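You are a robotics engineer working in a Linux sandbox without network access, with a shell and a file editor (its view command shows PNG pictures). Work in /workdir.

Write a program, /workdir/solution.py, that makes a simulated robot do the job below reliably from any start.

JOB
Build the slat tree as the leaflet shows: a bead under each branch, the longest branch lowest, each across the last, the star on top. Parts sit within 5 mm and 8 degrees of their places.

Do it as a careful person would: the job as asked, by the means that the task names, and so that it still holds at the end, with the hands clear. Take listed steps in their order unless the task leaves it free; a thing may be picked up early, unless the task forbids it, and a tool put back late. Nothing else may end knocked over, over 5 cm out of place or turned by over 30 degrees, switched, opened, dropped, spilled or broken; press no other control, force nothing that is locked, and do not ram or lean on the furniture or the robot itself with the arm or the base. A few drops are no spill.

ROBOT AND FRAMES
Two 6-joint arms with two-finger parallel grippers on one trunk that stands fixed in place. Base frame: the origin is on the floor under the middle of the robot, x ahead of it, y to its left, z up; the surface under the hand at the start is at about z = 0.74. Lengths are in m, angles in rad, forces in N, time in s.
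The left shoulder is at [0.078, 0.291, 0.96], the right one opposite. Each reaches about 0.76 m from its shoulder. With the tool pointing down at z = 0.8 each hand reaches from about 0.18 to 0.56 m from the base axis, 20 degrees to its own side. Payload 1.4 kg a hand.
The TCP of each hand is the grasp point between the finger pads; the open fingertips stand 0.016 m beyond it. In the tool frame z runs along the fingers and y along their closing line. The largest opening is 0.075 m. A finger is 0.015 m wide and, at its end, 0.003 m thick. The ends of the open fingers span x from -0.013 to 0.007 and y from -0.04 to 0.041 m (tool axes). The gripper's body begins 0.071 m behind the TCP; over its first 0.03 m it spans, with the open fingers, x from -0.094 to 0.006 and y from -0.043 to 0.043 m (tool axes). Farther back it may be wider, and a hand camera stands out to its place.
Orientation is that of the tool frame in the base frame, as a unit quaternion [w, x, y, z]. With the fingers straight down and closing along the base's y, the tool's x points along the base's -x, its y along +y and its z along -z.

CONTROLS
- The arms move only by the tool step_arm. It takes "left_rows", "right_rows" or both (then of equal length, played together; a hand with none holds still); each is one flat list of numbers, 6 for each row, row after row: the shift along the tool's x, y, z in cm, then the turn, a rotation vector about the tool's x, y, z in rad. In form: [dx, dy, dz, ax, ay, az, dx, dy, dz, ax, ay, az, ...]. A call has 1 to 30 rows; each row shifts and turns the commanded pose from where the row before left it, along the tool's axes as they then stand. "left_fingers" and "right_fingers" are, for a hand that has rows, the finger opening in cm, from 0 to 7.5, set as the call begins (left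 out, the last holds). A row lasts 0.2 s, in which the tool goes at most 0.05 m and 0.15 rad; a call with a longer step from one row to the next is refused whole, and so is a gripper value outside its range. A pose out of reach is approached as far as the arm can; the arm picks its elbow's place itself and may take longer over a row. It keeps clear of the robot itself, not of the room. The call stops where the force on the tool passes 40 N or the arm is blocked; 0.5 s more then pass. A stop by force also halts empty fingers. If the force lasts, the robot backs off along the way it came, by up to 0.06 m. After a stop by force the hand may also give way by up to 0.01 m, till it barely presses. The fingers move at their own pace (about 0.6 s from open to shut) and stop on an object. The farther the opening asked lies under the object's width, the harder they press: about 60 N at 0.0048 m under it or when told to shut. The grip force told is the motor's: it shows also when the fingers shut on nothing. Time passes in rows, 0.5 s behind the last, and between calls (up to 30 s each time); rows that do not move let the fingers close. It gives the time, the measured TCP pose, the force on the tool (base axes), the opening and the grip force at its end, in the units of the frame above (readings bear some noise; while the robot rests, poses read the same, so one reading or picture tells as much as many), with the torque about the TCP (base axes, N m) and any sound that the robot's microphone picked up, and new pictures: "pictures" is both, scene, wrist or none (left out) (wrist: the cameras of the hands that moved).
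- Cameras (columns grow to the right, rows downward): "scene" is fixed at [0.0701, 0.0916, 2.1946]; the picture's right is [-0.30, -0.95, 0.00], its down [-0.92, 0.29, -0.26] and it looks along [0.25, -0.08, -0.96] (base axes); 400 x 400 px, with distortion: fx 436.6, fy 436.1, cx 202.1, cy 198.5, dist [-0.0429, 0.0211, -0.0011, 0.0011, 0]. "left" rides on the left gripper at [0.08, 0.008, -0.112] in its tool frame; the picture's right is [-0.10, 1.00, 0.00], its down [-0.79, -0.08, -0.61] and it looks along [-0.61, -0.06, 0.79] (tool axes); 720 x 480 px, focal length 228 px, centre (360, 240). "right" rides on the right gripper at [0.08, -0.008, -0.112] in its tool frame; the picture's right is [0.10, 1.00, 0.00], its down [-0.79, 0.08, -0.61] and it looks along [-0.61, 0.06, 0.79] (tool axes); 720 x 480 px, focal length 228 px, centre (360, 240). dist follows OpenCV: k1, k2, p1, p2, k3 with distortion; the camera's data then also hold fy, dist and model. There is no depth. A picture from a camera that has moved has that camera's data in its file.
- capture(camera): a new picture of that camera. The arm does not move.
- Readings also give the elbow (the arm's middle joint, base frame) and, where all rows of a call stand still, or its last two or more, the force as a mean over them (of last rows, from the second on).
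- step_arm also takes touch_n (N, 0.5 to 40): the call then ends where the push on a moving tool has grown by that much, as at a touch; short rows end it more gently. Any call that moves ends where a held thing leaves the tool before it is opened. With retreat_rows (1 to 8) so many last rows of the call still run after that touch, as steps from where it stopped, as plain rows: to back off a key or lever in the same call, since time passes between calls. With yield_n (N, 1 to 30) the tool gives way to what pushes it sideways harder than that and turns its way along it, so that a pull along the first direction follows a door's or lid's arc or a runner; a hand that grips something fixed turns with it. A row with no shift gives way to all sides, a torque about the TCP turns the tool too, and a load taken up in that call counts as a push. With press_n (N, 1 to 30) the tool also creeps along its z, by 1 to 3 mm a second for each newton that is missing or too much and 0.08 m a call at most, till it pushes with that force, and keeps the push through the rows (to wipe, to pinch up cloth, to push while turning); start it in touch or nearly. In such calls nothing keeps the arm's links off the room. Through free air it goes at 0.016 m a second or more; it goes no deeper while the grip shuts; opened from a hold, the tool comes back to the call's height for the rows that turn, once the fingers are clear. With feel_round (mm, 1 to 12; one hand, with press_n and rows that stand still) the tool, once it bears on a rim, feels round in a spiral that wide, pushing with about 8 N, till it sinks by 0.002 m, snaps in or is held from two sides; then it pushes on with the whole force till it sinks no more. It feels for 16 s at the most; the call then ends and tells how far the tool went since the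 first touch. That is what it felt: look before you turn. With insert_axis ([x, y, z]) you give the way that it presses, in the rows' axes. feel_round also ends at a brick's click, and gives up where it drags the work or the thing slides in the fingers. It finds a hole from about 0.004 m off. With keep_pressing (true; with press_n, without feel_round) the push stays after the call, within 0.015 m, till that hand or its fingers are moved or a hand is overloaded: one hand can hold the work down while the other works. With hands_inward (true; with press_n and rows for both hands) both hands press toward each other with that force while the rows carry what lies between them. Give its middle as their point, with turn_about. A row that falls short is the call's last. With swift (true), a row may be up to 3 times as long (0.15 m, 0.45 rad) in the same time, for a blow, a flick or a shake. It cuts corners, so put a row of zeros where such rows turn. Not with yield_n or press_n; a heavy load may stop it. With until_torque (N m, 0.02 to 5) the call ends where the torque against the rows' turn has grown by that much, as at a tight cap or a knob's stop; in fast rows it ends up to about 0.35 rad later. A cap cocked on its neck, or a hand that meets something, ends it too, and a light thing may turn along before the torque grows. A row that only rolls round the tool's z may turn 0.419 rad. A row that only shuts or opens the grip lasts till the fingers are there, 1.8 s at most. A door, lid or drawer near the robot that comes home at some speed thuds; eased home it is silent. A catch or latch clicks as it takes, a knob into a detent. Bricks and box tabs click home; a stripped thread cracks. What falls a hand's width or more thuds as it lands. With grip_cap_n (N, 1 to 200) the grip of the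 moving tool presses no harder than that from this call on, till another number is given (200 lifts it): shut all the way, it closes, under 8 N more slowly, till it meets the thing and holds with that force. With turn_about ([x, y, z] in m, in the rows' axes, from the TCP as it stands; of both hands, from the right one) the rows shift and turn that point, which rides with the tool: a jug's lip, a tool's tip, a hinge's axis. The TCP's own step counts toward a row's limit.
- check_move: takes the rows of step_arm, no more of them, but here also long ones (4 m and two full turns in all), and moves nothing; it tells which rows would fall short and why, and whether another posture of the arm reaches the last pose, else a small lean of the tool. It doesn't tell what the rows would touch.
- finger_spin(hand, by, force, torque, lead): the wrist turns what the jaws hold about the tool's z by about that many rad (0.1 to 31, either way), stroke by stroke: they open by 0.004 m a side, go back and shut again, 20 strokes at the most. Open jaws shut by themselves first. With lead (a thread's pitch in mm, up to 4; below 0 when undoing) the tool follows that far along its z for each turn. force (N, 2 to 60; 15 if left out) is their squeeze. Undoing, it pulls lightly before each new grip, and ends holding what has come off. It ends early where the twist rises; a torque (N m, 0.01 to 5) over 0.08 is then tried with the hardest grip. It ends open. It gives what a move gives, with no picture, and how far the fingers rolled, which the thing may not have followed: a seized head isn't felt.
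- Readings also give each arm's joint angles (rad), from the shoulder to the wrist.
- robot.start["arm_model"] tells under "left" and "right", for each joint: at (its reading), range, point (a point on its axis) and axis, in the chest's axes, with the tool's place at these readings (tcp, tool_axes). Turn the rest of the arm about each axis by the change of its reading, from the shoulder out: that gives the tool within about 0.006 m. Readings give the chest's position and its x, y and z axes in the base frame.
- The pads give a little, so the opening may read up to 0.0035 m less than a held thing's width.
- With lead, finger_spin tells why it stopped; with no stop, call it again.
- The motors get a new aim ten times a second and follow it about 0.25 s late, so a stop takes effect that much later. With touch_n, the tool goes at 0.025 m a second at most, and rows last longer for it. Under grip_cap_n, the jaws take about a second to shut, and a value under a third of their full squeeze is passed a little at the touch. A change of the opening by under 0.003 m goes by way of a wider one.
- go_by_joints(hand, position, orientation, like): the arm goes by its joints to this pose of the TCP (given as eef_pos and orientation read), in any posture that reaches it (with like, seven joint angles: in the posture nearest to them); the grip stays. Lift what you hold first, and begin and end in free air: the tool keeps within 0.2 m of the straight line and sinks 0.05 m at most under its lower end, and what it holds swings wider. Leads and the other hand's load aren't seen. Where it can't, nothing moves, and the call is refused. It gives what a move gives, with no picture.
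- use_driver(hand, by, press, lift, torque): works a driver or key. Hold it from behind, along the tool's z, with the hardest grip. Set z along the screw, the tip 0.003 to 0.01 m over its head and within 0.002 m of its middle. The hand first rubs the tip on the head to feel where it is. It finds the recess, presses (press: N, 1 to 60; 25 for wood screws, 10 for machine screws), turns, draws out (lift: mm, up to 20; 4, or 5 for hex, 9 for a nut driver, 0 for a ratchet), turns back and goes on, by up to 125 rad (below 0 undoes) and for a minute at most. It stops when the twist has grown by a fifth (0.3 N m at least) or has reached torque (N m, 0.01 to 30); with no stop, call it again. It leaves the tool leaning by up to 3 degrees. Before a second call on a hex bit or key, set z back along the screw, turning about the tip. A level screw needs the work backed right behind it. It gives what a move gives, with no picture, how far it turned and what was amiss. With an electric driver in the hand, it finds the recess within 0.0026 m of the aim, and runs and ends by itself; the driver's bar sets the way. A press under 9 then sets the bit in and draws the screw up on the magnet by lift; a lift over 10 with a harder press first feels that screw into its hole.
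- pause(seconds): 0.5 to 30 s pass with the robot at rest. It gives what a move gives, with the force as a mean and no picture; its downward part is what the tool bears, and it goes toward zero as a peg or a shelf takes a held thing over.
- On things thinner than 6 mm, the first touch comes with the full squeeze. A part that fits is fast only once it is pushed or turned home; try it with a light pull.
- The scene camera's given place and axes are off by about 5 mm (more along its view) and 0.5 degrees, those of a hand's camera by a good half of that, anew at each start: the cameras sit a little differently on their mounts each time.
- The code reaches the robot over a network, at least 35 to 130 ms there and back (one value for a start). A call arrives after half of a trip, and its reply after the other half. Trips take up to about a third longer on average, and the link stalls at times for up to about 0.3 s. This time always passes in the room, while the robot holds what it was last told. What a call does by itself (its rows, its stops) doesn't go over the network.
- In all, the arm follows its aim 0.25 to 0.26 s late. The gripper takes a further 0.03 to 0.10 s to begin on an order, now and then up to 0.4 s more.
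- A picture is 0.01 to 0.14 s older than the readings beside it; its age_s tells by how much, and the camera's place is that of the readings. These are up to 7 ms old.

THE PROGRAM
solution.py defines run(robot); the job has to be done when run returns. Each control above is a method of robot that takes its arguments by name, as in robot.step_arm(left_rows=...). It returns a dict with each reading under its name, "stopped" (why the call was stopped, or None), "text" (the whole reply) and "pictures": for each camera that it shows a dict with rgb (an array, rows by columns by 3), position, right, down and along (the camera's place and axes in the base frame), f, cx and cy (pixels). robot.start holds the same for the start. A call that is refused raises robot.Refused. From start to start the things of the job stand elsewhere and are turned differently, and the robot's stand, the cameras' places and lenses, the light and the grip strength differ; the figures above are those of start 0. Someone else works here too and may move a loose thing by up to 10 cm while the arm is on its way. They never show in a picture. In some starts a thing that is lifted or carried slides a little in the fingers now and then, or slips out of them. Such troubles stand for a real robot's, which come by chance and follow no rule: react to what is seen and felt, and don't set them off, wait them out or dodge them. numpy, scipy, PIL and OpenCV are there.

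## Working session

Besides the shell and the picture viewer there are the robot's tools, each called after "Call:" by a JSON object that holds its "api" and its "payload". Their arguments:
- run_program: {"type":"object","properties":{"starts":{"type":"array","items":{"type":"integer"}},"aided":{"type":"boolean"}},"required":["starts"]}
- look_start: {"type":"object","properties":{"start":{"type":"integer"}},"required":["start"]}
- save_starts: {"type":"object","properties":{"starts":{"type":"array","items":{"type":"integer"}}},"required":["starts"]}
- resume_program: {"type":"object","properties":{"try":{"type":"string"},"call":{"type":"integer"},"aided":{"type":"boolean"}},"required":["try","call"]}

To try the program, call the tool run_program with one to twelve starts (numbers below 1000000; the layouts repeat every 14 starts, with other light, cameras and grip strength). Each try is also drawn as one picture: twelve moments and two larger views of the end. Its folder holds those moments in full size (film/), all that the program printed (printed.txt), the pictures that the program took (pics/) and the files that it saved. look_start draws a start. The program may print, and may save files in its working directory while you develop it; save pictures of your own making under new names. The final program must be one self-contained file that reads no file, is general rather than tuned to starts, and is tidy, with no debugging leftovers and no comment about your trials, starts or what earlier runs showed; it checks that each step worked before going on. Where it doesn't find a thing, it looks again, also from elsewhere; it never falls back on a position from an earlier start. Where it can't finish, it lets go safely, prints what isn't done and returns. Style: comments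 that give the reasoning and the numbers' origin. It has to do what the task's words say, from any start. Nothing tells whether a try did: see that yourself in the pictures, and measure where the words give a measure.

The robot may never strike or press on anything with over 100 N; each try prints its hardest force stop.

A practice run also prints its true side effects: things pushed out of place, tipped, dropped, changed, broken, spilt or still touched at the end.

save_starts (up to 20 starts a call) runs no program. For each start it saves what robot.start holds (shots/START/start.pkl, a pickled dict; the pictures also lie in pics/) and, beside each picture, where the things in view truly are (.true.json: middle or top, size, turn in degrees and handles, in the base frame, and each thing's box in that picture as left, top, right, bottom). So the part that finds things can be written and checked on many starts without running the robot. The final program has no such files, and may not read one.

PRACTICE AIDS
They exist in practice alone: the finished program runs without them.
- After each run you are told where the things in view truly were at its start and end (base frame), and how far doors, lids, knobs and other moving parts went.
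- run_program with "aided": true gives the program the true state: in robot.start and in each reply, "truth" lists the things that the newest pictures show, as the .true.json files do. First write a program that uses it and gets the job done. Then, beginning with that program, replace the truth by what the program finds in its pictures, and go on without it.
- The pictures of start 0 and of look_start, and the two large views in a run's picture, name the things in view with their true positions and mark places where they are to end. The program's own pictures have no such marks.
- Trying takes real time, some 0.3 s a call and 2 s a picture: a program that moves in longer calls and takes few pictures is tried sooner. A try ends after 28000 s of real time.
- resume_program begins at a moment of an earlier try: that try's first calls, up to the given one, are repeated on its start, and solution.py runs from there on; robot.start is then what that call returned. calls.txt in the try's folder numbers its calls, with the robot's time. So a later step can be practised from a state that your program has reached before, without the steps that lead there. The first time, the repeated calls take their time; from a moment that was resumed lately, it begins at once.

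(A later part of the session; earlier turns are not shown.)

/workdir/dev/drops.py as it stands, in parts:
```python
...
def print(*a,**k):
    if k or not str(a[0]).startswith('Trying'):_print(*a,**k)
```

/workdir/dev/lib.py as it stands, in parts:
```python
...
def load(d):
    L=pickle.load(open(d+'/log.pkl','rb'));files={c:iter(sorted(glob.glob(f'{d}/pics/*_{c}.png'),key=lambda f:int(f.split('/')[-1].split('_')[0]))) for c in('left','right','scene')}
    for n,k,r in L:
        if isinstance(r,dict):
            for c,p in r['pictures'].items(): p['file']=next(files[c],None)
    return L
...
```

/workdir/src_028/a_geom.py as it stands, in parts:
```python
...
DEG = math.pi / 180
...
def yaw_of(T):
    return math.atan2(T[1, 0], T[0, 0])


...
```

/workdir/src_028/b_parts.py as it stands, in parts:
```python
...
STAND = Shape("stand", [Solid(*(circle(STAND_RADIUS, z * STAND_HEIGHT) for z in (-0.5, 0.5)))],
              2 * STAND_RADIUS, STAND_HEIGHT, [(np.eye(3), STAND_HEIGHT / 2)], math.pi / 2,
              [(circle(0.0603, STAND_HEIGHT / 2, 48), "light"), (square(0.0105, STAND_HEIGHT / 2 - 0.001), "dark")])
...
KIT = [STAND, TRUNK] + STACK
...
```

```bash
cd /workdir; cat src/h_build.py
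```

```text
# ---------------------------------------------------------------- building

ENTRY = 0.012  # three times the trunk's taper: by then a part is on, or plainly held up
LIGHT_GRIP = 4  # N: ten times the weight of a part
LOWEST = 0.15  # under the trunk's tip: farther down, 1 mm of the hand's miss would tilt the top by over 3 mm
MAX_STEPS, MAX_MISHAPS = 120, 20
# Where to look for a thing that is missing: beside the robot's shelf first, which the survey sees worst.
LOOKOUTS = [(x, side * y) for x in (0.17, 0.45, 0.68) for y in (0.52, 0.3, 0.08) for side in (-1, 1)]


class Builder(Rig):
    def __init__(self, robot):
        super().__init__(robot)
        self.tree = []  # the stand and what is mounted on it, from below
        self.cleared = []  # parts that were taken out of another's way
        self.outlooks = []  # places from which things were inspected

    def seat(self):
        """Where the next part of the leaflet goes."""
        shape, stand = KIT[len(self.tree)], self.tree[0]
        if shape is TRUNK:
            return Seat(stand, shape, (STAND_HEIGHT + TRUNK_LENGTH) / 2 - STAND_DEPTH, STAND_DEPTH, [0])
        trunk, stack = self.tree[1], self.tree[2:]
        foot = STAND_DEPTH - TRUNK_LENGTH / 2 + sum(part.shape.height for part in stack)
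        turns = [yaw_of(part.guess) for part in stack if part.shape is not BEAD]
        if shape is BEAD:
            turns = [0]
        elif shape is STAR:  # the leaflet shows it in line with the longest branch
            turns = turns[:1]
        else:
            turns = [turns[-1] + math.pi / 2] if turns else [0, math.pi / 2]
        return Seat(trunk, shape, foot + shape.height / 2, TRUNK_LENGTH / 2 - foot, turns)

    # Looking

    def inspect(self, arm, points, distance, slope, *left_out):
        """A view of these points, as a list (empty where this arm has none): from a new place, with little hidden."""
        def drawback(tool):
            shown = unhidden((tool @ arm.mount)[:3, 3], circle(0.12, 0) + points.mean(0), hand_pieces(tool, arm.widest(), False))
            return sum(norm(tool[:3, 3] - place) < 0.05 for place in self.outlooks) - shown.mean()

        hiders = [piece for thing in self.scene.things if thing not in left_out for piece in thing.pieces()]
        tools = islice(self.viewpoints(arm, points, hiders, self.room(), distance, slope), 20)
        for tool in sorted(tools, key=drawback)[:4:3]:
            self.outlooks.append(tool[:3, 3])
            with suppress(Mishap):
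                self.arrive(arm, [tool], arm.widest())
                return self.look(arm)
        return []

    def nearest_arms(self, xy):
        return sorted(self.arms, key=lambda arm: (bool(arm.held), norm(arm.foot[:2] - xy)))

    def looks_at(self, points, distance, slope, *left_out):
        """Views of these points, as they are asked for: from where both hands are, then from nearer by each."""
        yield self.look(*sorted(self.arms, key=lambda arm: norm(arm.tool[:3, 3] - points.mean(0))))
        for arm in self.nearest_arms(points.mean(0)[:2]):
            yield self.inspect(arm, points, distance, slope, *left_out)

    def search(self, count, places=()):
        """Look till so many parts are known: from both sides at the likely places, then all over the table."""
        looks = [(arm, xy) for xy in places for arm in self.nearest_arms(xy)]
        for arm, xy in looks + [(self.nearest_arms(xy)[0], xy) for xy in LOOKOUTS]:
            if len(self.scene.parts) < min(count, len(KIT)):
                spot = circle(0.02, TABLE_Z + 0.02, 6) + [*xy, 0]
                for view in self.inspect(arm, spot, 0.28, 55 * DEG, *self.scene.parts):
                    SHOW('search', [view], [], [])
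                    for part in self.scene.notice(view, self.tree):
                        if part.shape in self.scene.missing():
                            self.examine(part, [view])

    def examine(self, part, views):
        """Admit a part that was sighted. Whether it lies askew on something shows only from several sides."""
        arms, points = (views[0].arm, self.other(views[0].arm)), apply(raised(part.T, 0.01), part.shape.corners)
        for slope in (65 * DEG, 35 * DEG):
            views += first(self.inspect(arm, points, 0.2, slope, *self.scene.parts) for arm in arms) or []
        self.scene.admit(self.scene.best_tilt(part, views), views)
        SHOW('examined', views[::-1], [part], [m for v in views for m in trace(v, part, self.scene.things, 2)])
        LOG('admitted', part.shape.name, part in self.scene.parts, len(views), part.T[:3, 3] * 1e3, part.T[2, :3])

    def lose(self, part, xy):
        self.scene.parts.remove(part)
        self.scene.lost_at.append(xy)

    def see_stand(self):
        """The stand's turn shows only in its small hole, to some 2.5 degrees in a near view; the middle one of three counts."""
        for stand in self.tree:
            hole, turns = apply(stand.T, STAND.rims[1][0]), []
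            for _ in range(3):
                views = first(self.inspect(arm, hole, 0.15, 65 * DEG, stand) for arm in self.nearest_arms(stand.xy))
                self.scene.best_turn(stand, views or [])
                turns.append(np.exp(4j * yaw_of(self.scene.lay(stand).T)))  # a quarter turn makes no difference
                SHOW('stand', views, [stand], []) if views else 0
            middle = min(turns, key=lambda turn: abs(np.subtract(turns, turn)).sum())
            stand.expect(pose(rot_z(np.angle(middle) / 4), stand.T[:3, 3]))

    def see_loose(self, arm, part):
        """Measure a part anew, right before the hand goes down to it."""
        view = self.look(arm)[0]
        marks = match([view], [part], self.scene.things, [part.loosen(0.003, 0.05, 0.0005)], (8, 4, 2, 2))
        SHOW('before', [view], [part], marks)
        self.scene.ground(part)
        if not borne_out(marks, part):
            self.lose(part, part.xy)
            raise Mishap(f"the {part.shape.name} is no longer where it was")

    def see_held(self, arm, *watchers):
        """Measure how a part sits in the fingers; tells whether it is seen there."""
        def attempt(bonus, guess, shift, turn, reaches):
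            marks = match(views, [part], self.tree, views[1:] + [part.pinch(guess, shift, turn)], reaches)
            return agreement(marks, part)[0] + bonus, part.local

        views, part = self.look(arm, *watchers), arm.held
        if not arm.holds():
            arm.held = None
            self.lose(part, arm.tool[:2, 3])
            raise Mishap(f"the {part.shape.name} has slipped out")
        # Most likely it sits as it was taken. A thing of its colour behind it can spoil a fifth
        # of its outline, so a slide is believed only where it fits better by that much.
        before = part.local
        results = [attempt(0.2, arm.taken.local, 0.002, 0.03, (4, 3, 2, 2))]
        for x, z, turn in sorted(product((0, -0.007, 0.007), (0, -0.007, 0.007), (0, -0.3, 0.3)), key=np.count_nonzero):
            slid = pose(rot_y(turn), PAD + [x, 0, z]) @ pose(p=-PAD) @ before
            results.append(attempt(-0.05 * np.count_nonzero([x, z, turn]), slid, 0.004, 0.1, (10, 6, 3, 2, 2)))
            score, local = max(results, key=lambda result: result[0])
            if score > 0.8:  # no false fit shows that much
                break
        seen, tilt = score > 0.6, 0.02 if part.shape is BEAD else 0.05  # a bead's outline tells little about its tilt
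        part.pinch(local if seen else before, 0.003, tilt)
        SHOW('held', views, [part], [])
        LOG('in hand', len(results), results[0][0] - 0.2, score, (local - arm.taken.local)[:3, 3] * 1e3, rotvec(local[:3, :3] @ arm.taken.local[:3, :3].T) / DEG)
        return seen

    def fit_tree(self, views, *more):
        """Measure the tree, which wobbles and slides a little at each touch, as the first view sees it."""
        stand, *others = parts = [*self.tree, *more]
        free = views[1:] + [self.scene.lay(stand).loosen(0.004, 0.02, 0.0007, 0.003), *others]
        marks = match(views, parts, self.scene.things, free, (8, 4, 2, 2))
        SHOW('tree', views, self.tree[:2] + list(more), marks) if views else 0
        return marks

    def find_tree(self):
        """Look for a tree that is not where it was; tells whether it is found."""
        stand, before = self.tree[0], self.tree[0].T
        for views in self.looks_at(circle(0.05, TABLE_Z + 0.08, 6) + [*stand.xy, 0], 0.32, 45 * DEG, *self.tree):
            if views:
                stand.expect(seek_tree(views, self.tree))
                marks = self.fit_tree(views)
                if agreement(marks, self.tree[:2][-1])[0] > 0.45:
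                    return True
                stand.expect(before)
        return False

    def see_top(self):
        """Whether the part that was mounted last is seen on its seat."""
        part = self.tree[-1]
        for views in self.looks_at(apply(part.T, part.shape.corners), 0.25, 20 * DEG, *self.tree):
            if borne_out(self.fit_tree(views), part) and norm((part.local - part.guess)[:3, 3]) < 0.005:
                return True
            part.expect(part.guess, part.spread)
        return False

    # Handling

    def take(self, plan):
        _, part, grip, _ = plan
        arm, opening = grip.arm, grip.opening(part.T, self.room(part))
        self.arrive(arm, grip.approach(part.T), opening)
        self.see_loose(arm, part)
        high, over, tool = grip.approach(part.T)
        try:
            self.glide(arm, over, tool)
            self.settle(arm, tool)
            self.grip(arm, SHUT)
            LOG('width', arm.now.opening, grip.width)
            if not -0.006 < arm.now.opening - grip.width < 0.001:  # the pads give by up to 3.5 mm
                raise arm.mishap(tool, f"missed the {part.shape.name}")
            part.lay_at.append(part.T)
            arm.held, arm.taken, arm.tries, arm.drift = part, grip.closed(part.T), 0, np.zeros(3)
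            part.expect(arm.taken.local).parent = Estimate().expect(arm.tool)
            self.glide(arm, over, high)
        except Mishap:  # also what does not come up freely is let go
            self.lose(part, part.xy)
            self.release(arm, opening)
            self.glide(arm, over, high)
            raise

    def put(self, plan):
        _, part, grip, goal = plan
        arm, opening = grip.arm, grip.opening(goal, self.room())
        high, over, tool = grip.approach(goal)
        hang = lowest(part.shape.pieces(goal)) - lowest(part.shape.pieces(tool @ part.local))
        self.arrive(arm, [raised(high, max(hang, 0)), over, tool])
        as_planned = self.see_held(arm) and abs(apply(part.local - grip.local, part.shape.corners)).max() < 0.006
        try:
            if not as_planned:  # held lightly, it gives way in the fingers if it touches down early
                self.grip(arm, SHUT, LIGHT_GRIP)
            self.glide(arm, over, tool)
            self.settle(arm, tool)
            self.release(arm, opening)
            part.parent = None
            self.scene.ground(part.expect(arm.tool @ grip.local))
        finally:
            if not as_planned:
                self.lose(part, part.xy)
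                self.release(arm, opening)
            self.glide(arm, over, high)

    def push(self, plan):
        """Drag or swing a part with the shut fingertips; where it has got to is looked for afterward."""
        _, part, tip, way = plan
        arm, last = tip.arm, (way[-1] - way[-2])[:3, 3]
        self.arrive(arm, [perch(tip.tool(T)) for T in way], SHUT)
        self.see_loose(arm, part)
        # Aimed 2.5 mm too low, the tip presses with some 4 N. Its play in a hole and the arm's give take 6 mm of the way.
        way = [part.T, *way[1:], shifted(way[-1], 0.006 * last / norm(last))]
        hover, tools = raised(tip.tool(part.T), HOVER), [raised(tip.tool(T), part.T[2, 3] - T[2, 3] - 0.0025) for T in way]
        self.lose(part, way[-1][:2, 3])
        try:
            self.glide(arm, hover)
            self.settle(arm, hover)
            self.glide(arm, tools[0], pace=0.1)
            LOG('tip down', (arm.tool - tools[0])[:3, 3] * 1e3, arm.now.force)
            self.glide(arm, *tools[1:], pace=0.12)
            LOG('pulled', (arm.tool - tools[-1])[:3, 3] * 1e3, arm.now.force, 'goal', way[-2][:3, 3] * 1e3, yaw_of(way[-2]) / DEG)
        finally:
            self.glide(arm, raised(arm.tool, HOVER), perch(arm.tool))

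    def watch(self, plan, seat, drop):
        """Post the other hand's camera where it sees part and trunk meet, across the carrying hand's view."""
        _, part, grip, local = plan
        arm, watcher = grip.arm, self.other(grip.arm)
        way = [grip.tool(seat.pose(local, above)) for above in (seat.slide + HOVER, seat.slide + ARRIVAL, (seat.slide + drop) / 2, drop)]
        swept = [piece for tool in way + [backed(way[-1], RETREAT)] for piece in arm.pieces(arm.motors_for(tool)[0])]
        mouth = seat.pose(local, seat.slide - part.shape.height / 2)[:3, 3]
        points = mouth + np.outer(np.linspace(0, 0.06, 7) if part.shape is TRUNK else np.linspace(-0.008, 0.006, 7), UP)
        hiders = hand_pieces(way[0], grip.width) + [piece for f in self.scene.fixtures for piece in f.pieces()]
        room = Room([t for t in self.scene.things if t is not part], swept + arm.pieces())
        for tool in self.viewpoints(watcher, points, hiders, room, 0.22, 25 * DEG):
            if abs(tool[:3, 1] @ way[0][:3, 1]) < 0.8:
                return self.travel(watcher, tool, OPEN)
        LOG('NO WATCH')
        return self.rest(watcher)

    def measure(self, plan, seat, above):
        """How far the held part's lower end is off its way, so far above the seat: shift, and turn in rad."""
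        _, part, grip, local = plan
        arms = grip.arm, self.other(grip.arm)
        for again in (False, True):
            if again and not self.see_held(*arms):
                raise Mishap(f"the {part.shape.name} can't be seen in the fingers")
            marks = self.fit_tree(self.look(*arms), part)
            if agreement(marks, part)[0] > 0.5:
                break
        if above > seat.slide and max(agreement(marks, p)[0] for p in (seat.base, self.tree[-1])) < 0.3:
            self.find_tree()
            raise Mishap(f"the {seat.base.shape.name} is no longer where it was")
        grip.local, goal = part.local, seat.pose(local, above)
        low = -np.sign(goal[2, 2]) * part.shape.height / 2 * UP
        shift, turn = apply(part.T, low) - apply(goal, low), rotvec(part.T[:3, :3] @ goal[:3, :3].T)
        LOG('off', above - seat.slide, shift * 1e3, turn / DEG, grip.arm.now.force)
        return shift, norm(turn[:2] if part.shape is BEAD else turn)

    def enter(self, plan, seat):
        """Line the part up by both cameras and feed its first bit; tells whether it went on."""
        _, part, grip, local = plan
        # The taper takes up 2.8 mm. Friction leaves a random 1 to 2 mm of each correction, so
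        # the demand is eased from one correction to the next.
        for within in np.linspace(0.0012, 0.0024, 7):
            self.glide(grip.arm, grip.tool(seat.pose(local, seat.slide + HOVER)))
            shift, turn = self.measure(plan, seat, seat.slide + HOVER)
            if norm(seat.base.T[:2, 2]) > 3.5 * DEG:  # twice what its play allows: something pushes the trunk
                return False
            if norm(shift[:2]) < within and turn < 2 * DEG:
                break
            self.correct(grip.arm, shift)
        # In the same posture friction leads the hand astray the same way, so an earlier miss is made up for.
        self.glide(grip.arm, shifted(grip.tool(seat.pose(local, seat.slide - ENTRY)), -grip.arm.drift), pace=0.08)
        shift, turn = self.measure(plan, seat, seat.slide - ENTRY)
        grip.arm.drift = np.clip(grip.arm.drift + shift * [1, 1, 0], -0.003, 0.003)
        return norm(shift[:2]) < 0.006 and shift[2] < 0.75 * ENTRY and turn < 8 * DEG

    def lower(self, plan, seat, drop):
        """Bring a part that has entered to where it is let go, 30 mm at a time, unless it binds.

        Its play lets the trunk's top lean by 7 mm, and the stack keeps any lean with which it
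        is laid. So the part goes down the plumb line, and the trunk's lean tells the hand's miss.
        """
        _, part, grip, local = plan
        arm, start = grip.arm, seat.slide - ENTRY
        if part.shape is BEAD:  # held lightly, it follows the trunk instead of binding on it
            self.grip(arm, SHUT, LIGHT_GRIP)
        end = -0.004 if part.shape in (TRUNK, STAR) else max(drop, seat.slide - LOWEST)  # these are pressed home with some 5 N
        top = shifted(grip.tool(seat.pose(local, start)), -seat.lean(local, start))
        for above in np.linspace(start, end, 2 + int(abs(start - end) / 0.03))[1:]:
            tool = raised(top, above - start)
            self.glide(arm, tool, pace=0.2)
            if arm.tool[2, 3] > tool[2, 3] + 0.008:
                break
            self.fit_tree(self.look(arm, self.other(arm)), part)
            LOG('down', above, (arm.tool - tool)[:3, 3] * 1e3, arm.now.force, 'miss', seat.lean(local, above)[:2] * 1e3, 'lean', seat.base.T[:2, 2] * 237)
            self.correct(arm, 1.6 * seat.lean(local, above))

    def mount(self, plan, seat):
        _, part, grip, local = plan
        arm, drop = grip.arm, seat.recall(seat.drop, grip, local)
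        arm.tries += 1
        self.watch(plan, seat, drop)
        self.travel(arm, grip.tool(seat.pose(local, seat.slide + ARRIVAL)))
        self.measure(plan, seat, seat.slide + ARRIVAL)
        entered = False
        try:
            if self.enter(plan, seat):
                entered = part.shape is not TRUNK  # that stands only once it is home
                self.lower(plan, seat, drop)
                entered = entered or self.measure(plan, seat, 0)[0][2] < 0.005
        except Mishap as mishap:
            print(f"{part.shape.name}: {mishap}")
        if arm.holds() and not entered:
            self.glide(arm, raised(arm.tool, HOVER + 0.003), grip.tool(seat.pose(local, seat.slide + ARRIVAL)), pace=0.1)
            raise Mishap(f"the {part.shape.name} did not go on")
        self.release(arm, grip.width + RELEASE)
        self.tree.append(seat.fill(part, local))
        self.glide(arm, backed(arm.tool, RETREAT))
        # What was seen to be on the trunk can't have left it, so it is enough that the tree still stands.
        if not (self.see_top() or (entered and self.find_tree())):
            self.lose(self.tree.pop(), seat.base.xy)
            raise Mishap(f"the {part.shape.name} is not on its seat")
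        LOG('STANDS', len(self.tree), self.tree[1].T[:2, 2] * 237)

    # The job

    def step(self):
        """Do the next thing that the leaflet's next part needs."""
        for arm in self.arms:
            if arm.held:
                return self.deliver(arm, self.seat())
        places, self.scene.lost_at = self.scene.lost_at, []
        self.search(len(self.scene.parts) + len(places), places)
        seat = self.seat()
        parts = sorted((p for p in self.scene.all(seat.shape) if p not in self.tree), key=lambda p: norm(p.xy - seat.base.xy))
        if not parts:
            self.scene.lost_at.append(seat.base.xy)
            raise Mishap(f"no {seat.shape.name} is to be seen")
        plan = cheapest(plan_mount(self, p, p.T, seat) for p in parts) or first(plan_shift(self, p, p.T, seat) for p in parts)
        if plan:
            LOG('take', plan.part.shape.name, plan.grip.arm.name, lean_of(plan.grip.tool(plan.part.T)) / DEG, plan.cost)
            return self.take(plan)
        plan = first(planner(self, p) for planner in (plan_shove, plan_drag, plan_turn) for p in parts)
        if plan:
            LOG('push', plan.part.shape.name, plan.grip.arm.name)
            return self.push(plan)
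        plan = first(plan_shift(self, p, p.T, None) for p in self.neighbours(parts[0]))
        self.lose(parts[0], parts[0].xy)
        if not plan:
            raise Mishap(f"no hand gets at the {seat.shape.name}")
        LOG('clear', plan.part.shape.name)
        self.cleared.append(plan.part)
        return self.take(plan)

    def neighbours(self, part):
        """The loose parts that may hem this one in and have not been put aside yet, nearest first."""
        near = [p for p in self.scene.parts if p not in [part, *self.tree, *self.cleared] and norm(p.xy - part.xy) < 0.25]
        return sorted(near, key=lambda p: norm(p.xy - part.xy))

    def deliver(self, arm, seat):
        """Mount what a hand holds, or put it down: for a better grip, or because its turn has not come."""
        part, seen = arm.held, self.see_held(arm)
        grip, due = arm.taken.slid(part.local), part.shape is seat.shape
        if part.shape is TRUNK and arm.tries:
            self.see_stand()
        plan = due and seen and arm.tries < 4 and plan_mount(self, part, part.T, seat, grip)
        if plan:
            LOG('mount', part.shape.name, plan.cost)
            return self.mount(plan, seat)
        plan = plan_put(self, arm, seat if due else None)
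        if not plan:
            raise Mishap(f"there is no place to put the {part.shape.name} down")
        LOG('put', part.shape.name, plan.cost)
        return self.put(plan)

    def build(self):
        self.survey()
        self.search(len(KIT))
        self.tree, mishaps = self.scene.all(STAND), 0
        self.see_stand()
        for _ in range(MAX_STEPS):
            if 0 < len(self.tree) < len(KIT) and mishaps < MAX_MISHAPS:
                try:
                    self.step()
                except (Mishap, self.robot.Refused) as mishap:
                    print(f"Trying again: {mishap}")
                    LOG('MISHAP', mishap)
                    mishaps += 1

    def let_go(self, arm):
        """Put down what a hand still holds: at a free place or, failing that, as low as it gets under its rest."""
        def free(tool):
            pieces = arm.pieces(arm.motors_for(tool)[0])
            return strain(arm, tool) < math.inf and lowest(pieces) > TABLE_Z + TRAY_FLOOR and room.clear(pieces, 0.002)

        room = self.room()
        for _ in range(3):
            plan = arm.holds() and plan_put(self, arm)
            if plan:
                with suppress(Mishap):
                    self.put(plan)
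        if arm.holds():
            with suppress(Mishap):
                self.rest(arm)
            with suppress(Mishap):
                self.glide(arm, arm.tool, *takewhile(free, between(arm.tool, raised(arm.tool, -0.4), 0.004)))
            self.release(arm, arm.taken.width + RELEASE)
        arm.held = None

    def finish(self):
        """Take both hands clear, empty."""
        for arm in sorted(self.arms, key=lambda arm: not arm.held):
            try:
                self.let_go(arm)
                self.rest(arm)
            except (Mishap, self.robot.Refused) as mishap:
                print(f"The {arm.name} arm stays where it is: {mishap}")


def run(robot):
    builder = Builder(robot)
    try:
        builder.build()
    except Exception as error:  # whatever it is, the hands still have to let go and get clear
        print(f"Giving up: {error!r}")
        LOG(__import__('traceback').format_exc())
    builder.finish()
    left = [shape.name for shape in KIT[len(builder.tree):]]
    print("Not mounted: " + ", ".join(left) if left else "The tree is built.")
```

```bash
cd /workdir; cat src/f_move.py; cat dev/syn.py dev/g2.py dev/fake.py dev/par.sh
```

```text
# ---------------------------------------------------------------- moving

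FRICTION_LAG = np.array([1.1, 4.2, 2.5, 11, 9.5, 10]) / 1000  # rad by which each motor trails its aim
LEAD = FRICTION_LAG + [BACKLASH, 0, 0, 0, 0, 0]
ROW_SHIFT, ROW_TURN = 0.04, 0.12  # four fifths of what a row may go
REARMOST = 0.1  # the hand stays ahead of the shoulders: what is behind them was not surveyed
BEARING = 7.5  # N upward; on the way down, friction alone reads as up to 6 N
# Hand poses (x, y, z, yaw toward the middle, lean) that show the whole table and turn every
# joint widely. They stay over the tallest loose part and short of the leaflet.
SURVEY = ((0.30, 0.17, 0.98, 0, 0), (0.37, 0.25, 0.99, 0, 10), (0.29, 0.42, 0.97, 0, 0),
          (0.47, 0.45, 1.00, 20, 20), (0.48, 0.30, 0.97, 70, 5), (0.45, 0.14, 1.00, 80, 40),
          (0.50, 0.15, 1.00, 0, 40), (0.45, 0.14, 0.88, 35, 30), (0.50, 0.33, 0.90, 0, 20),
          (0.36, 0.42, 0.91, -70, 15), (0.26, 0.28, 0.95, 80, 0))


class Room:
    """The obstacles about an arm."""

    def __init__(self, things, pieces=()):
        pieces = [piece for thing in things for piece in thing.pieces()] + list(pieces)
        self.solids = [(solid, inv(T), apply(T, solid.dots)) for solid, T in pieces]
        self.low = np.array([dots.min(0) for _, _, dots in self.solids])
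        self.high = np.array([dots.max(0) for _, _, dots in self.solids])

    def clearance(self, pieces, enough=0.02, stop=0.0):
        """The pieces' least distance from the obstacles, as far as it lies between stop and enough."""
        least = enough
        for solid, T in pieces:
            dots = apply(T, solid.dots)
            gaps = np.maximum(self.low - dots.max(0), dots.min(0) - self.high).max(1)
            for k in np.flatnonzero(gaps < least):
                other, back, its_dots = self.solids[k]
                least = min(least, other.clearance(apply(back, dots)), solid.clearance(apply(inv(T), its_dots)))
                if least < stop:
                    return least
        return least

    def clear(self, pieces, margin):
        return self.clearance(pieces, margin, margin) >= margin


def lowest(pieces):
    return min((solid.corners @ T[2, :3]).min() + T[2, 3] for solid, T in pieces)


def apart(a, b):
    """About how far the hand goes between two postures: each joint's turn times its usual lever."""
    return norm((b - a) * [0.55, 0.45, 0.4, 0.25, 0.2, 0.12])


def joint_line(a, b):
    """Postures from a (left out) to b, the hand going about 12 mm from one to the next."""
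    return list(np.linspace(a, b, 2 + int(apart(a, b) / 0.012))[1:])


def route(arm, goal, room, berth):
    """The corners of a way to a posture that gives everything a berth (less near its ends), or None.

    From both ends, straight legs are tried toward random postures till they meet.
    """
    def free(q):
        margin = min(berth, *(gap + 0.12 * apart(q, end) for end, gap in ends))
        pieces, tool = arm.pieces(q), arm.frames(q)[-1]
        return (lowest(pieces) > TABLE_Z + TRAY_FLOOR + margin and apart(arm.solve(tool)[0], q) < 1e-3
                and tool[0, 3] > REARMOST and arm.body_room(q) > tightest and room.clear(pieces, margin))

    def grow(ways, to):
        way = min(ways, key=lambda way: apart(way[-1], to) + 0.05 * len(way))
        line = joint_line(way[-1], to)
        steps = list(takewhile(free, line))
        if len(steps) < len(line):
            steps = steps[:-2]
        ways.append(way + steps[-1:])
        return ways[-1]

    start, random = arm.now.q, np.random.default_rng(0)
    ends = [(q, min(room.clearance(arm.pieces(q), stop=-1), lowest(arm.pieces(q)) - TABLE_Z - TRAY_FLOOR) - 0.003)
            for q in (start, goal)]
    tightest = min(0, arm.body_room(start), arm.body_room(goal)) - 0.002
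    sides = [[start]], [[goal]]
    for n, spread in enumerate(np.linspace(0, 1, 200) ** 0.5 if room.clear(arm.pieces(goal), 0) else ()):
        via = start + (goal - start) * random.uniform() + 0.7 * spread * (random.normal(size=6) - [0, 1, 0, 0, 0, 0])
        here = grow(sides[n % 2], via.clip(arm.limits[:, 0] + 0.02, arm.limits[:, 1] - 0.02))
        there = grow(sides[1 - n % 2], here[-1])
        if apart(here[-1], there[-1]) < 1e-6:
            rest, corners = (here + there[-2::-1])[::-1 if n % 2 else 1], []
            while len(rest) > 1:  # leave out needless corners
                rest = rest[next(k for k in range(len(rest) - 1, 0, -1)
                                 if k == 1 or all(map(free, joint_line(rest[0], rest[k])))):]
                corners.append(rest[0])
            return corners
    return None


class Rig:
    """Moves both arms by their true, calibrated poses, and takes their pictures."""

    def __init__(self, robot):
        self.robot, self.scene = robot, Scene()
        self.arms = [Arm(name, robot.start) for name in ("left", "right")]

    def other(self, arm):
        return self.arms[arm is self.arms[0]]

    def read(self, reply):
        for arm in self.arms:
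            arm.now = Posture(arm, reply, arm.now)
            arm.now.lag = arm.solve(arm.aim)[0] - arm.now.q

    def play(self, ways, fingers=None, **options):
        """One call through these postures for each arm. Each joint is aimed ahead by its friction and backlash."""
        aims = {arm: arm.aim for arm in ways}
        for arm, way in ways.items():
            rows, last = [], arm.now.q
            for q in way:
                arm.heading, last = np.clip(arm.heading + (q - last) / (FRICTION_LAG / 2 + 0.001), -1, 1), q
                aim = shifted(arm.frames(q + LEAD * arm.heading)[-1], arm.trim)
                step, aims[arm] = inv(aims[arm]) @ aim, aim
                arm.trim *= math.exp(-norm(step[:3, 3]) / 0.25)  # 0.25 m away, it says little
                rows += np.r_[100 * step[:3, 3], rotvec(step[:3, :3])].tolist()
            options[arm.name + "_rows"] = rows or [0.0] * (6 if fingers is None else 24)
            if fingers is not None:
                options[arm.name + "_fingers"] = 100 * min(fingers, OPEN)
        reply = self.robot.step_arm(**options)
        for arm in ways:
            arm.aim = aims[arm]
        self.read(reply)
        LOG('HEARD', reply.get('heard')) if reply.get('heard') else 0
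        if reply["stopped"] or any(norm(arm.aim - arm.now.read) > 0.12 or norm((arm.aim - arm.now.read)[:3, 3]) > 0.025
                                   for arm in ways):
            for arm in ways:
                self.hold_still(arm)
            raise arm.mishap(arm.true_frames(last)[-1], reply["stopped"] or "fell short of its way")
        return reply

    def hold_still(self, arm):
        """At the start or after a stop, only a move to a stated pose tells what is commanded: the one where the tool is."""
        arm.aim, arm.trim = arm.now.read, np.zeros(3)
        x, y, z, w = Rotation.from_matrix(arm.aim[:3, :3]).as_quat()
        self.read(self.robot.go_by_joints(hand=arm.name, position=arm.aim[:3, 3].tolist(),
                                          orientation=[w, x, y, z], like=np.insert(arm.now.q, 2, 0).tolist()))

    def relax(self, arm):
        """Where the tool rests farther off its aim than friction explains, as after a load, aim where it is."""
        off = inv(arm.aim) @ arm.now.read
        if norm(off[:3, 3]) > 0.009 or norm(rotvec(off[:3, :3])) > 0.03:
            self.hold_still(arm)

    def grip(self, arm, opening, force=200):
        self.play({arm: []}, opening, grip_cap_n=force)

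    def release(self, arm, opening):
        """Open the fingers, anew if a stop halts them."""
        arm.held = None
        for _ in range(3):
            with suppress(Mishap):
                self.grip(arm, opening)
                break
        self.relax(arm)

    def follow(self, ways, pace=1.0, fingers=None):
        """Go along finely spaced postures, starting and ending gently."""
        courses = {}
        for arm, way in ways.items():
            way = np.array([arm.now.q, *way])
            tools = [arm.frames(q)[-1] for q in way]
            rows = [max(norm(B[:3, 3] - A[:3, 3]) / ROW_SHIFT, norm(B[:3, :3] - A[:3, :3]) / 2 ** 0.5 / ROW_TURN) + 1e-9
                    for A, B in zip(tools, tools[1:])]
            courses[arm] = way, np.r_[0, np.cumsum(rows)] / pace
        longest = max(rows[-1] for _, rows in courses.values())
        calls = math.ceil(longest / 26)
        count = math.ceil(longest / calls) + min(4, math.ceil(2 * longest))
        speeds = np.minimum(np.minimum(np.arange(count) + 1, np.arange(count)[::-1] + 0.5), 4)
        for call in range(calls):
            shares = (call + np.cumsum(speeds) / speeds.sum()) / calls
            self.play({arm: np.array([np.interp(shares * rows[-1], rows, joint) for joint in way.T]).T
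                       for arm, (way, rows) in courses.items()}, fingers)

    def glide(self, arm, *tools, pace=0.25):
        """Move the tool along straight lines through these poses."""
        way = [arm.motors_for(T) for A, B in zip((arm.tool, *tools), tools) for T in between(A, B, 0.005)]
        if way[-1][1] < 0:
            raise arm.mishap(tools[-1], "can't reach a pose")
        self.follow({arm: [q for q, leeway in way if leeway >= 0]}, pace)

    def correct(self, arm, miss):
        """Learn from a miss in free air: half of it is a steady offset, the rest is chance."""
        arm.trim = np.clip(arm.trim - miss / 2, -0.009, 0.009)

    def settle(self, arm, tool):
        """Take up what friction and sag leave, till the pads are within 1.7 mm of their place and bear on nothing."""
        for left in range(4, -1, -1):
            miss, bears = apply(arm.tool, PAD) - apply(tool, PAD), arm.now.force[2] > BEARING
            LOG('settle', miss * 1e3, arm.now.force)
            if not bears and norm(miss) < (0.0017 if left else 0.004):
                return
            if bears:
                tool = raised(tool, 0.0015)
            else:
                self.correct(arm, miss)
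            self.glide(arm, tool)
        raise arm.mishap(tool, "is held up")

    def room(self, *left_out, more=()):
        left_out = [*left_out, *(arm.held for arm in self.arms)]
        return Room([thing for thing in self.scene.things if thing not in left_out], more)

    def travel(self, arm, tool, fingers=math.nan, may_ask=True):
        """Go to a pose through free air, round whatever is in the way; the other arm may be asked to leave."""
        self.relax(arm)
        if fingers < arm.now.opening - 0.001:  # the way is gone with the narrower opening
            self.grip(arm, fingers)
        for berth, pace, ask in ((0.025, 1, False), (0.012, 0.4, False), (0.012, 0.4, may_ask)):
            if ask:
                self.rest(self.other(arm), may_ask=False)
            corners = route(arm, arm.motors_for(tool)[0], self.room(more=self.other(arm).pieces()), berth)
            if corners:
                break
        else:
            raise arm.mishap(tool, "has no free way")
        for q in corners:
            self.follow({arm: joint_line(arm.now.q, q)}, pace * (0.7 if arm.held else 1.0))
        if fingers > arm.now.opening + 0.001:
            self.grip(arm, fingers)

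    def rest(self, arm, may_ask=True):
        self.travel(arm, pose(hand_axes(0, 15 * DEG), [0.3, 0.42 * arm.side, 0.98]), may_ask=may_ask)

    def arrive(self, arm, way, fingers=math.nan):
        """Travel to the first of these poses; if the other arm is near any of them, it goes to its rest first."""
        room = Room([], self.other(arm).pieces())
        if not all(room.clear(arm.pieces(arm.motors_for(T)[0]), 0.04) for T in way):
            self.rest(self.other(arm))
        self.travel(arm, way[0], fingers)

    def look(self, *arms):
        """A view from each of these hands, at rest."""
        reply = self.play({arm: [] for arm in arms}, pictures="wrist")
        views = [View(arm, reply["pictures"][arm.name], self.other(arm)) for arm in arms]
        for view in views:
            if view.arm.held:
                view.arm.held.parent = view
        return views

    def viewpoints(self, arm, points, hiders, room, distance, slope):
        """Free hand poses that show the points, nearest to that distance and downward slope first."""
        target, options = points.mean(0), []
        for yaw, farther, steeper, up in product(np.arange(-180, 180, 20) * DEG, (0, 0.05, 0.12, 0.2),
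                                                 np.array([0, -12, 15]) * DEG, np.array([15, 32, 48]) * DEG):
            # "up" is the target's angle from the fingers' direction; the fingertips are at 30 degrees.
            R = hand_axes(yaw, math.pi / 2 - slope - steeper - up)
            eye = target - (distance + farther) * (rot_z(yaw) @ rot_y(slope + steeper))[:, 0]
            tool = pose(R, eye - R @ arm.mount[:3, 3])
            q, spare = arm.motors_for(tool)
            if spare > 0.08 and tool[0, 3] > REARMOST + 0.02:
                options.append((8 * farther + 2 * abs(steeper) + 0.3 * norm(q - arm.now.q), q, tool, eye))
        for _, q, tool, eye in sorted(options, key=lambda option: option[0]):
            pieces, hand = arm.pieces(q) + finger_pieces(tool, arm.widest()), hand_pieces(tool, arm.widest(), False)
            if (lowest(pieces) > TABLE_Z + 0.03 and unhidden(eye, points, hiders + hand).mean() > 0.8
                    and room.clear(pieces, 0.03)):
                yield tool

    def survey(self):
        views = [View(arm, self.robot.start["pictures"][arm.name], self.other(arm)) for arm in self.arms]
        for arm in self.arms:
            self.hold_still(arm)
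        for n, (x, y, z, yaw, lean) in enumerate(SURVEY):
            goals = {arm: pose(hand_axes(-arm.side * yaw * DEG, lean * DEG), [x, arm.side * y, z]) for arm in self.arms}
            # Open and nearly shut fingers hide different parts of the table.
            self.follow({arm: joint_line(arm.now.q, arm.motors_for(T)[0]) for arm, T in goals.items()},
                        fingers=OPEN if n % 3 == 1 else 0.01)
            views += self.look(*self.arms)
        self.scene.chart(views, self.arms)


"""Dry run on made-up layouts."""
from fake import *
import fake,lib
def layout(seed):
    r=np.random.default_rng(seed);S=Scene();ox,oy=r.uniform(-.1,.11),r.uniform(-.13,.1)
    S.trays=[pose(rot_z(r.normal()*2*DEG),[.445+ox+r.normal()*.015,oy+sd*r.uniform(.3,.35),TABLE_Z]) for sd in(1,-1)]
    S.fixtures=[Part(TRAY,T) for T in S.trays]+[Part(BOARD,pose(rot_z(r.normal()*7*DEG),[.69+ox+r.normal()*.02,oy+r.normal()*.03,TABLE_Z])),Part(CHEST,np.eye(4))]
    for sh in [STAND,TRUNK]+BRANCHES+[BEAD]*7+[STAR]:
        sd=1 if sh.kind=='branch' else -1;tray=S.trays[sd<0];inside=r.uniform()<.45
        for n in range(9999):
            yaw=r.uniform(0,6.28)
            if sh is STAND:xy=np.array([r.uniform(.35,.55),oy+r.uniform(-.07,.07)])
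            elif sh is TRUNK:xy=apply(tray,np.array([0,r.choice([.095,r.uniform(-.1,.1)],p=[.8,.2]),0]))[:2];yaw=yaw_of(tray)
            elif inside and n<300:xy=apply(tray,np.r_[r.uniform(-1,1,2)*TRAY_HALF,0])[:2];yaw=yaw if r.uniform()<.5 else yaw_of(tray)+math.pi/2
            else:xy=np.array([r.uniform(.25+ox,.77),oy+sd*r.uniform(-.08,.56)])
            if min(norm(xy-[.078,y]) for y in(.291,-.291))>.68 or xy[0]<.15:continue
            p=Part(sh,lying(sh,0,yaw,xy,S.floor(xy,sh)))
            b=apply(inv(S.fixtures[2].T),p.T[:3,3])
            if b[0]>0 and abs(b[1])<.21:continue
            if (not S.parts or Room(S.parts).clear(p.pieces(),.02) and norm(xy-S.parts[0].xy)>.07) and Room(S.fixtures[:2]).clear(p.pieces(),.001) and Room(S.fixtures[2:]).clear(p.pieces(),.02):break
        S.parts.append(p)
    S.area=footprint(S.things[:-1]);return S
class Syn(Dry):
    def survey(s):
        c=pickle.load(open(f'/workdir/dev/cal{s.layout%14}.pkl','rb'))
        for a,x in zip(s.arms,c['x']):a.x=x;a.update()
        s.scene=layout(s.layout)
    def lose(s,part,xy):
        if sys._getframe(1).f_code.co_name=='push':s.scene.parts.remove(part)
def make(s):
    R=Fake(load(sdir(s%14))[0][2]);B=Syn(R);R.rig=B;B.layout=s;lib.MAX_MISHAPS=3;lib.MAX_STEPS=70;B.search=lambda *a:0;return B
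def LOG(*a):
    if a[0] in('push','clear','NO WATCH'):print(*a[:2],end='; ',flush=True)
lib.LOG=LOG
if __name__=='__main__':
  for s in map(int,sys.argv[1:]):
    B=make(s);t=time.time();print(s,end=': ');B.build();B.finish();print('TREE',len(B.tree),f'{time.time()-t:.0f}s',[(p.T[:3,3],round(yaw_of(p.T)/DEG)) for p in B.scene.all(KIT[len(B.tree)]) if p not in B.tree]+[B.tree[0].xy] if len(B.tree)<17 else '',flush=True)
from syn import *
def at(s,n):
    B=make(s);B.survey();B.tree=B.scene.all(STAND)
    while len(B.tree)<n:
        seat=B.seat();p=[p for p in B.scene.all(seat.shape) if p not in B.tree][0]
        B.tree.append(seat.fill(p,seat.locals[-1 if len(B.tree)==3 and at.alt else 0]))
    return B
at.alt=0
if __name__=='__main__':
  for s,n in((112,13),(117,5),(132,13),(152,5)):
    for at.alt in(0,1):
        B=at(s,n);seat=B.seat();p=[p for p in B.scene.all(seat.shape) if p not in B.tree][0]
        print(s,'stand',B.tree[0].xy,'seat yaw',round(yaw_of(seat.pose(seat.locals[0]))/DEG)%180,'part',p.xy,round(yaw_of(p.T)/DEG))
        for arm in B.arms:
            T=lying(p.shape,0,0,[.42,.3*arm.side],TABLE_Z);G=grips([arm],p.shape,T)
            o=sorted((round(seat.strain(g,l),2),round(lean_of(g.tool(T))/DEG),round(seat.drop(g,l,B.room(p)),3)) for g in G for l in seat.locals if seat.strain(g,l)<9)
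            print('  ',arm.name,[tuple(map(float,x)) for x in o[:12:2]])
        print('  shift',plan_shift(B,p,p.T,seat) is not None)
"""Planning dry run: perfect robot, no pictures."""
from lib import *
class Fake:
    class Refused(Exception):pass
    def __init__(s,st):
        s.start=st;s.arms={n:Arm(n,st) for n in('left','right')};s.w={n:.075 for n in s.arms};s.n=0;s.rows=0;s.hold=None
    def reply(s):
        r={'stopped':None}
        for n,a in s.arms.items():
            x,y,z,w=Rotation.from_matrix(a.aim[:3,:3]).as_quat();T=a.frames(a.solve(a.aim)[0]-FRICTION_LAG*s.rig.arms[n=='right'].heading)[-1];x,y,z,w=Rotation.from_matrix(T[:3,:3]).as_quat()
            r.update({n+'_orientation':[w,x,y,z],n+'_eef_pos':T[:3,3],n+'_gripper_width':s.w[n],n+'_contact_force':[0,0,0]})
        return r
    def step_arm(s,**k):
        s.n+=1
        for n,a in s.arms.items():
            R=np.reshape(k.get(n+'_rows',[]),(-1,6));assert len(R)<=30;s.rows+=len(R)
            for row in R:
                assert norm(row[:3])<=5 and norm(row[3:])<=.15,row;a.aim=a.aim@pose(rot(row[3:]),row[:3]/100)
            if n+'_fingers' in k:s.w[n]=k[n+'_fingers']/100 or s.hold
        return s.reply()
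    def go_by_joints(s,**k):s.arms[k['hand']].aim=s.rig.arms[k['hand']=='right'].aim;return s.reply()
    def capture(s,**k):s.n+=1;return s.reply()
class Dry(Builder):
    def survey(s):
        c=pickle.load(open(f'/workdir/dev/cal{s.layout}.pkl','rb'))
        for a,x in zip(s.arms,c['x']):a.x=x;a.update()
        S=s.scene;S.parts=[Part(KIT[k],T) for k,T in c['parts']];S.trays=c['trays'];S.fixtures+=[Part(TRAY,T) for T in S.trays]+[Part(BOARD,T) for T in c['boards']]+[Part(CHEST,c['chest'])];S.area=c['area']
        if s.layout==2:S.parts.append(S.lay(Part(BEAD,pose(p=[.158,-.482,.75]))))
    def look(s,*arms):
        V=[Estimate().expect(arm.tool) for arm in arms];s.robot.n+=1
        for arm,v in zip(arms,V):
            v.arm=arm
            if arm.held:arm.held.parent=v
        return V
    def take(s,plan):
        s.robot.hold=plan.grip.width;return super().take(plan)
    def push(s,plan):
        p=plan.part;T=p.T;s.robot.hold=0.;super().push(plan);s.scene.parts.append(p)
        tip=apply(plan.grip.tool(T),PAD)
        if norm(tip[:2]-T[:2,3])<.02:p.expect(plan.goal[-1])
        else:
            h=T[:3,0]*p.shape.length/2;h*=np.sign(h@(tip-T[:3,3]));pv=T[:3,3]-.5*h;p.expect(pose(rot_z(.55*np.sign(np.cross(h,(plan.goal[-1]-T)[:3,3])[2])),pv)@pose(p=-pv)@T)
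        s.inspect(s.nearest_arms(p.xy)[0],circle(0.02, TABLE_Z + 0.02, 6) + [*p.xy, 0], 0.28, 55 * DEG, *s.scene.parts) or print('NOVIEW')
match=lambda *a:[]
agreement=lambda *a:(1,100)
SHOW=lambda *a:0
def LOG(*a):
    if a[0] in('put','push','clear','MISHAP','NO WATCH'):print(*a[:2],end='; ',flush=True)
import lib;lib.borne_out=lambda *a:True;lib.match,lib.agreement,lib.SHOW,lib.LOG=match,agreement,SHOW,LOG
if __name__=='__main__':
  for s in map(int,sys.argv[1:]):
    R=Fake(load(sdir(s))[0][2]);B=Dry(R);R.rig=B;B.layout=s;t=time.time();print(s,end=': ')
    lib.MAX_MISHAPS=3;B.search=lambda *a:0;B.build();B.finish();print('TREE',len(B.tree),end=' ')
    print('calls',R.n,'rows',R.rows,f'{time.time()-t:.0f}s')
cd /workdir/dev; (python3 $1 0 1 2 3 4 5 6 > o1.txt 2>&1 & python3 $1 7 8 9 10 11 12 13 > o2.txt 2>&1; wait); cat o1.txt o2.txt | grep -v '^ *[~^]*$' | cut -c1-420
```

```bash
cd /workdir/dev; cat lib.py | head -40; python3 - <<'E'
from lib import *
for s in range(14):
    c=pickle.load(open(f'cal{s}.pkl','rb'))
    T=[T for k,T in c['parts'] if KIT[k] is STAND][0]
    print(s,T[:3,3].round(3),round(yaw_of(T)/DEG)%90, [b[:2,3].round(2) for b in c['boards']])
E
python3 g2.py
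```

```text
import os;os.environ['OMP_NUM_THREADS']='1'
import glob,pickle,json,sys,time
LOG=print
for f in sorted(glob.glob('/workdir/src/*.py')): exec(compile(open(f).read(),f,'exec'))
cv2.setNumThreads(1)
np.set_printoptions(precision=3,suppress=True,linewidth=190)
def load(d):
    L=pickle.load(open(d+'/log.pkl','rb'));files={c:iter(sorted(glob.glob(f'{d}/pics/*_{c}.png'),key=lambda f:int(f.split('/')[-1].split('_')[0]))) for c in('left','right','scene')}
    for n,k,r in L:
        if isinstance(r,dict):
            for c,p in r['pictures'].items(): p['file']=next(files[c],None)
    return L
def pic(p): return dict(p,rgb=cv2.imread(p['file'])[...,::-1].copy())
def sdir(s): return glob.glob(f'/workdir/runs/00[56]_start{s}')[0]
def truth(L):
    out={}
    for n,k,r in L:
        for t in r.get('truth',[]): out[(t['name'],tuple(t['centre']))]=t
    return list(out.values())
def survey_views(s):
    L=load(sdir(s));st=L[0][2];arms=[Arm(n,st) for n in('left','right')]
    yield arms,truth(L)
    for n,k,r in L:
        for a in arms:
            for row in np.reshape(k.get(a.name+'_rows',[]),(-1,6)): a.aim=a.aim@pose(rot(row[3:]),row[:3]/100)
            a.now=Posture(a,r,a.now)
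            if k:a.now.lag=a.solve(a.aim)[0]-a.now.q
        for a,o in zip(arms,arms[::-1]): yield View(a,pic(r['pictures'][a.name]),o)
def draw(view,parts,marks=(),sc=2,rgb=None):
    m=view.maps;g=m[...,0];im=np.dstack([g*np.exp(-m[...,2]),g,g*np.exp(m[...,1])]).clip(0,255).astype(np.uint8)
    im=cv2.resize(im,None,fx=sc,fy=sc,interpolation=cv2.INTER_CUBIC)
    for p in parts:
        for so,T in (p.pieces() if hasattr(p,'pieces') else [p]):
            P=apply(T,so.corners)
            if view.ahead(P)[:,2].min()>.01: cv2.polylines(im,[np.int32(((hull_of(view.project(P))+.5)*sc-.5)*8)],True,(255,0,255),1,cv2.LINE_AA,3)
    for k in marks:
        if k.view is view:
            for u in k.pixels: cv2.circle(im,tuple(np.int32((u+.5)*sc)),1,(255,255,0),-1)
    return im[::-1,::-1].copy()
def calibrated(s):
0 [0.518 0.029 0.758] 4 [array([ 0.66, -0.  ])]
1 [0.4   0.018 0.758] 54 [array([ 0.67, -0.  ])]
2 [ 0.433 -0.082  0.758] 1 [array([ 0.56, -0.07])]
3 [0.396 0.017 0.758] 9 [array([ 0.71, -0.03])]
4 [ 0.44  -0.012  0.758] 55 [array([ 0.64, -0.11])]
5 [0.409 0.    0.758] 85 [array([0.74, 0.04])]
6 [ 0.483 -0.013  0.758] 14 [array([0.62, 0.07])]
7 [0.355 0.064 0.758] 13 [array([ 0.69, -0.04])]
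8 [ 0.461 -0.004  0.758] 78 [array([0.74, 0.05])]
9 [0.487 0.    0.758] 2 [array([0.6 , 0.06])]
10 [0.44  0.027 0.758] 0 [array([0.79, 0.02])]
11 [ 0.386 -0.181  0.758] 65 [array([ 0.67, -0.17])]
12 [0.548 0.033 0.758] 26 [array([ 0.74, -0.02])]
13 [0.463 0.013 0.758] 3 [array([0.7 , 0.08])]
112 stand [0.509 0.132] seat yaw 78 part [0.635 0.541] 6
   left []
   right []
  shift False
112 stand [0.509 0.132] seat yaw 168 part [0.635 0.541] 6
   left [(0.08, 47.0, 0.0), (0.09, 42.0, 0.0), (0.17, 28.0, 0.0)]
   right []
  shift True
117 stand [ 0.526 -0.038] seat yaw 91 part [0.395 0.434] 18
   left []
   right []
  shift False
117 stand [ 0.526 -0.038] seat yaw 1 part [0.395 0.434] 18
   left [(0.14, 52.0, 0.0), (0.2, 47.0, 0.0), (0.24, 47.0, 0.0), (0.36, 47.0, 0.0), (1.8, 42.0, 0.0)]
   right [(0.1, 52.0, 0.0), (0.13, 47.0, 0.0), (0.14, 47.0, 0.0), (0.19, 47.0, 0.0), (0.36, 42.0, 0.0), (0.57, 36.0, 0.0)]
  shift True
132 stand [0.547 0.069] seat yaw 164 part [0.309 0.307] 87
   left [(0.08, 52.0, 0.0), (0.14, 42.0, 0.0)]
   right []
  shift True
132 stand [0.547 0.069] seat yaw 74 part [0.309 0.307] 87
   left []
   right [(1.98, 52.0, 0.0)]
  shift False
152 stand [ 0.525 -0.113] seat yaw 12 part [0.389 0.225] 41
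   left []
   right [(0.09, 42.0, 0.0), (0.09, 42.0, 0.0), (0.1, 47.0, 0.0), (0.11, 36.0, 0.0), (0.11, 47.0, 0.0), (0.12, 52.0, 0.0)]
  shift True
152 stand [ 0.525 -0.113] seat yaw 102 part [0.389 0.225] 41
   left [(1.67, 52.0, 0.0)]
   right []
  shift False
```

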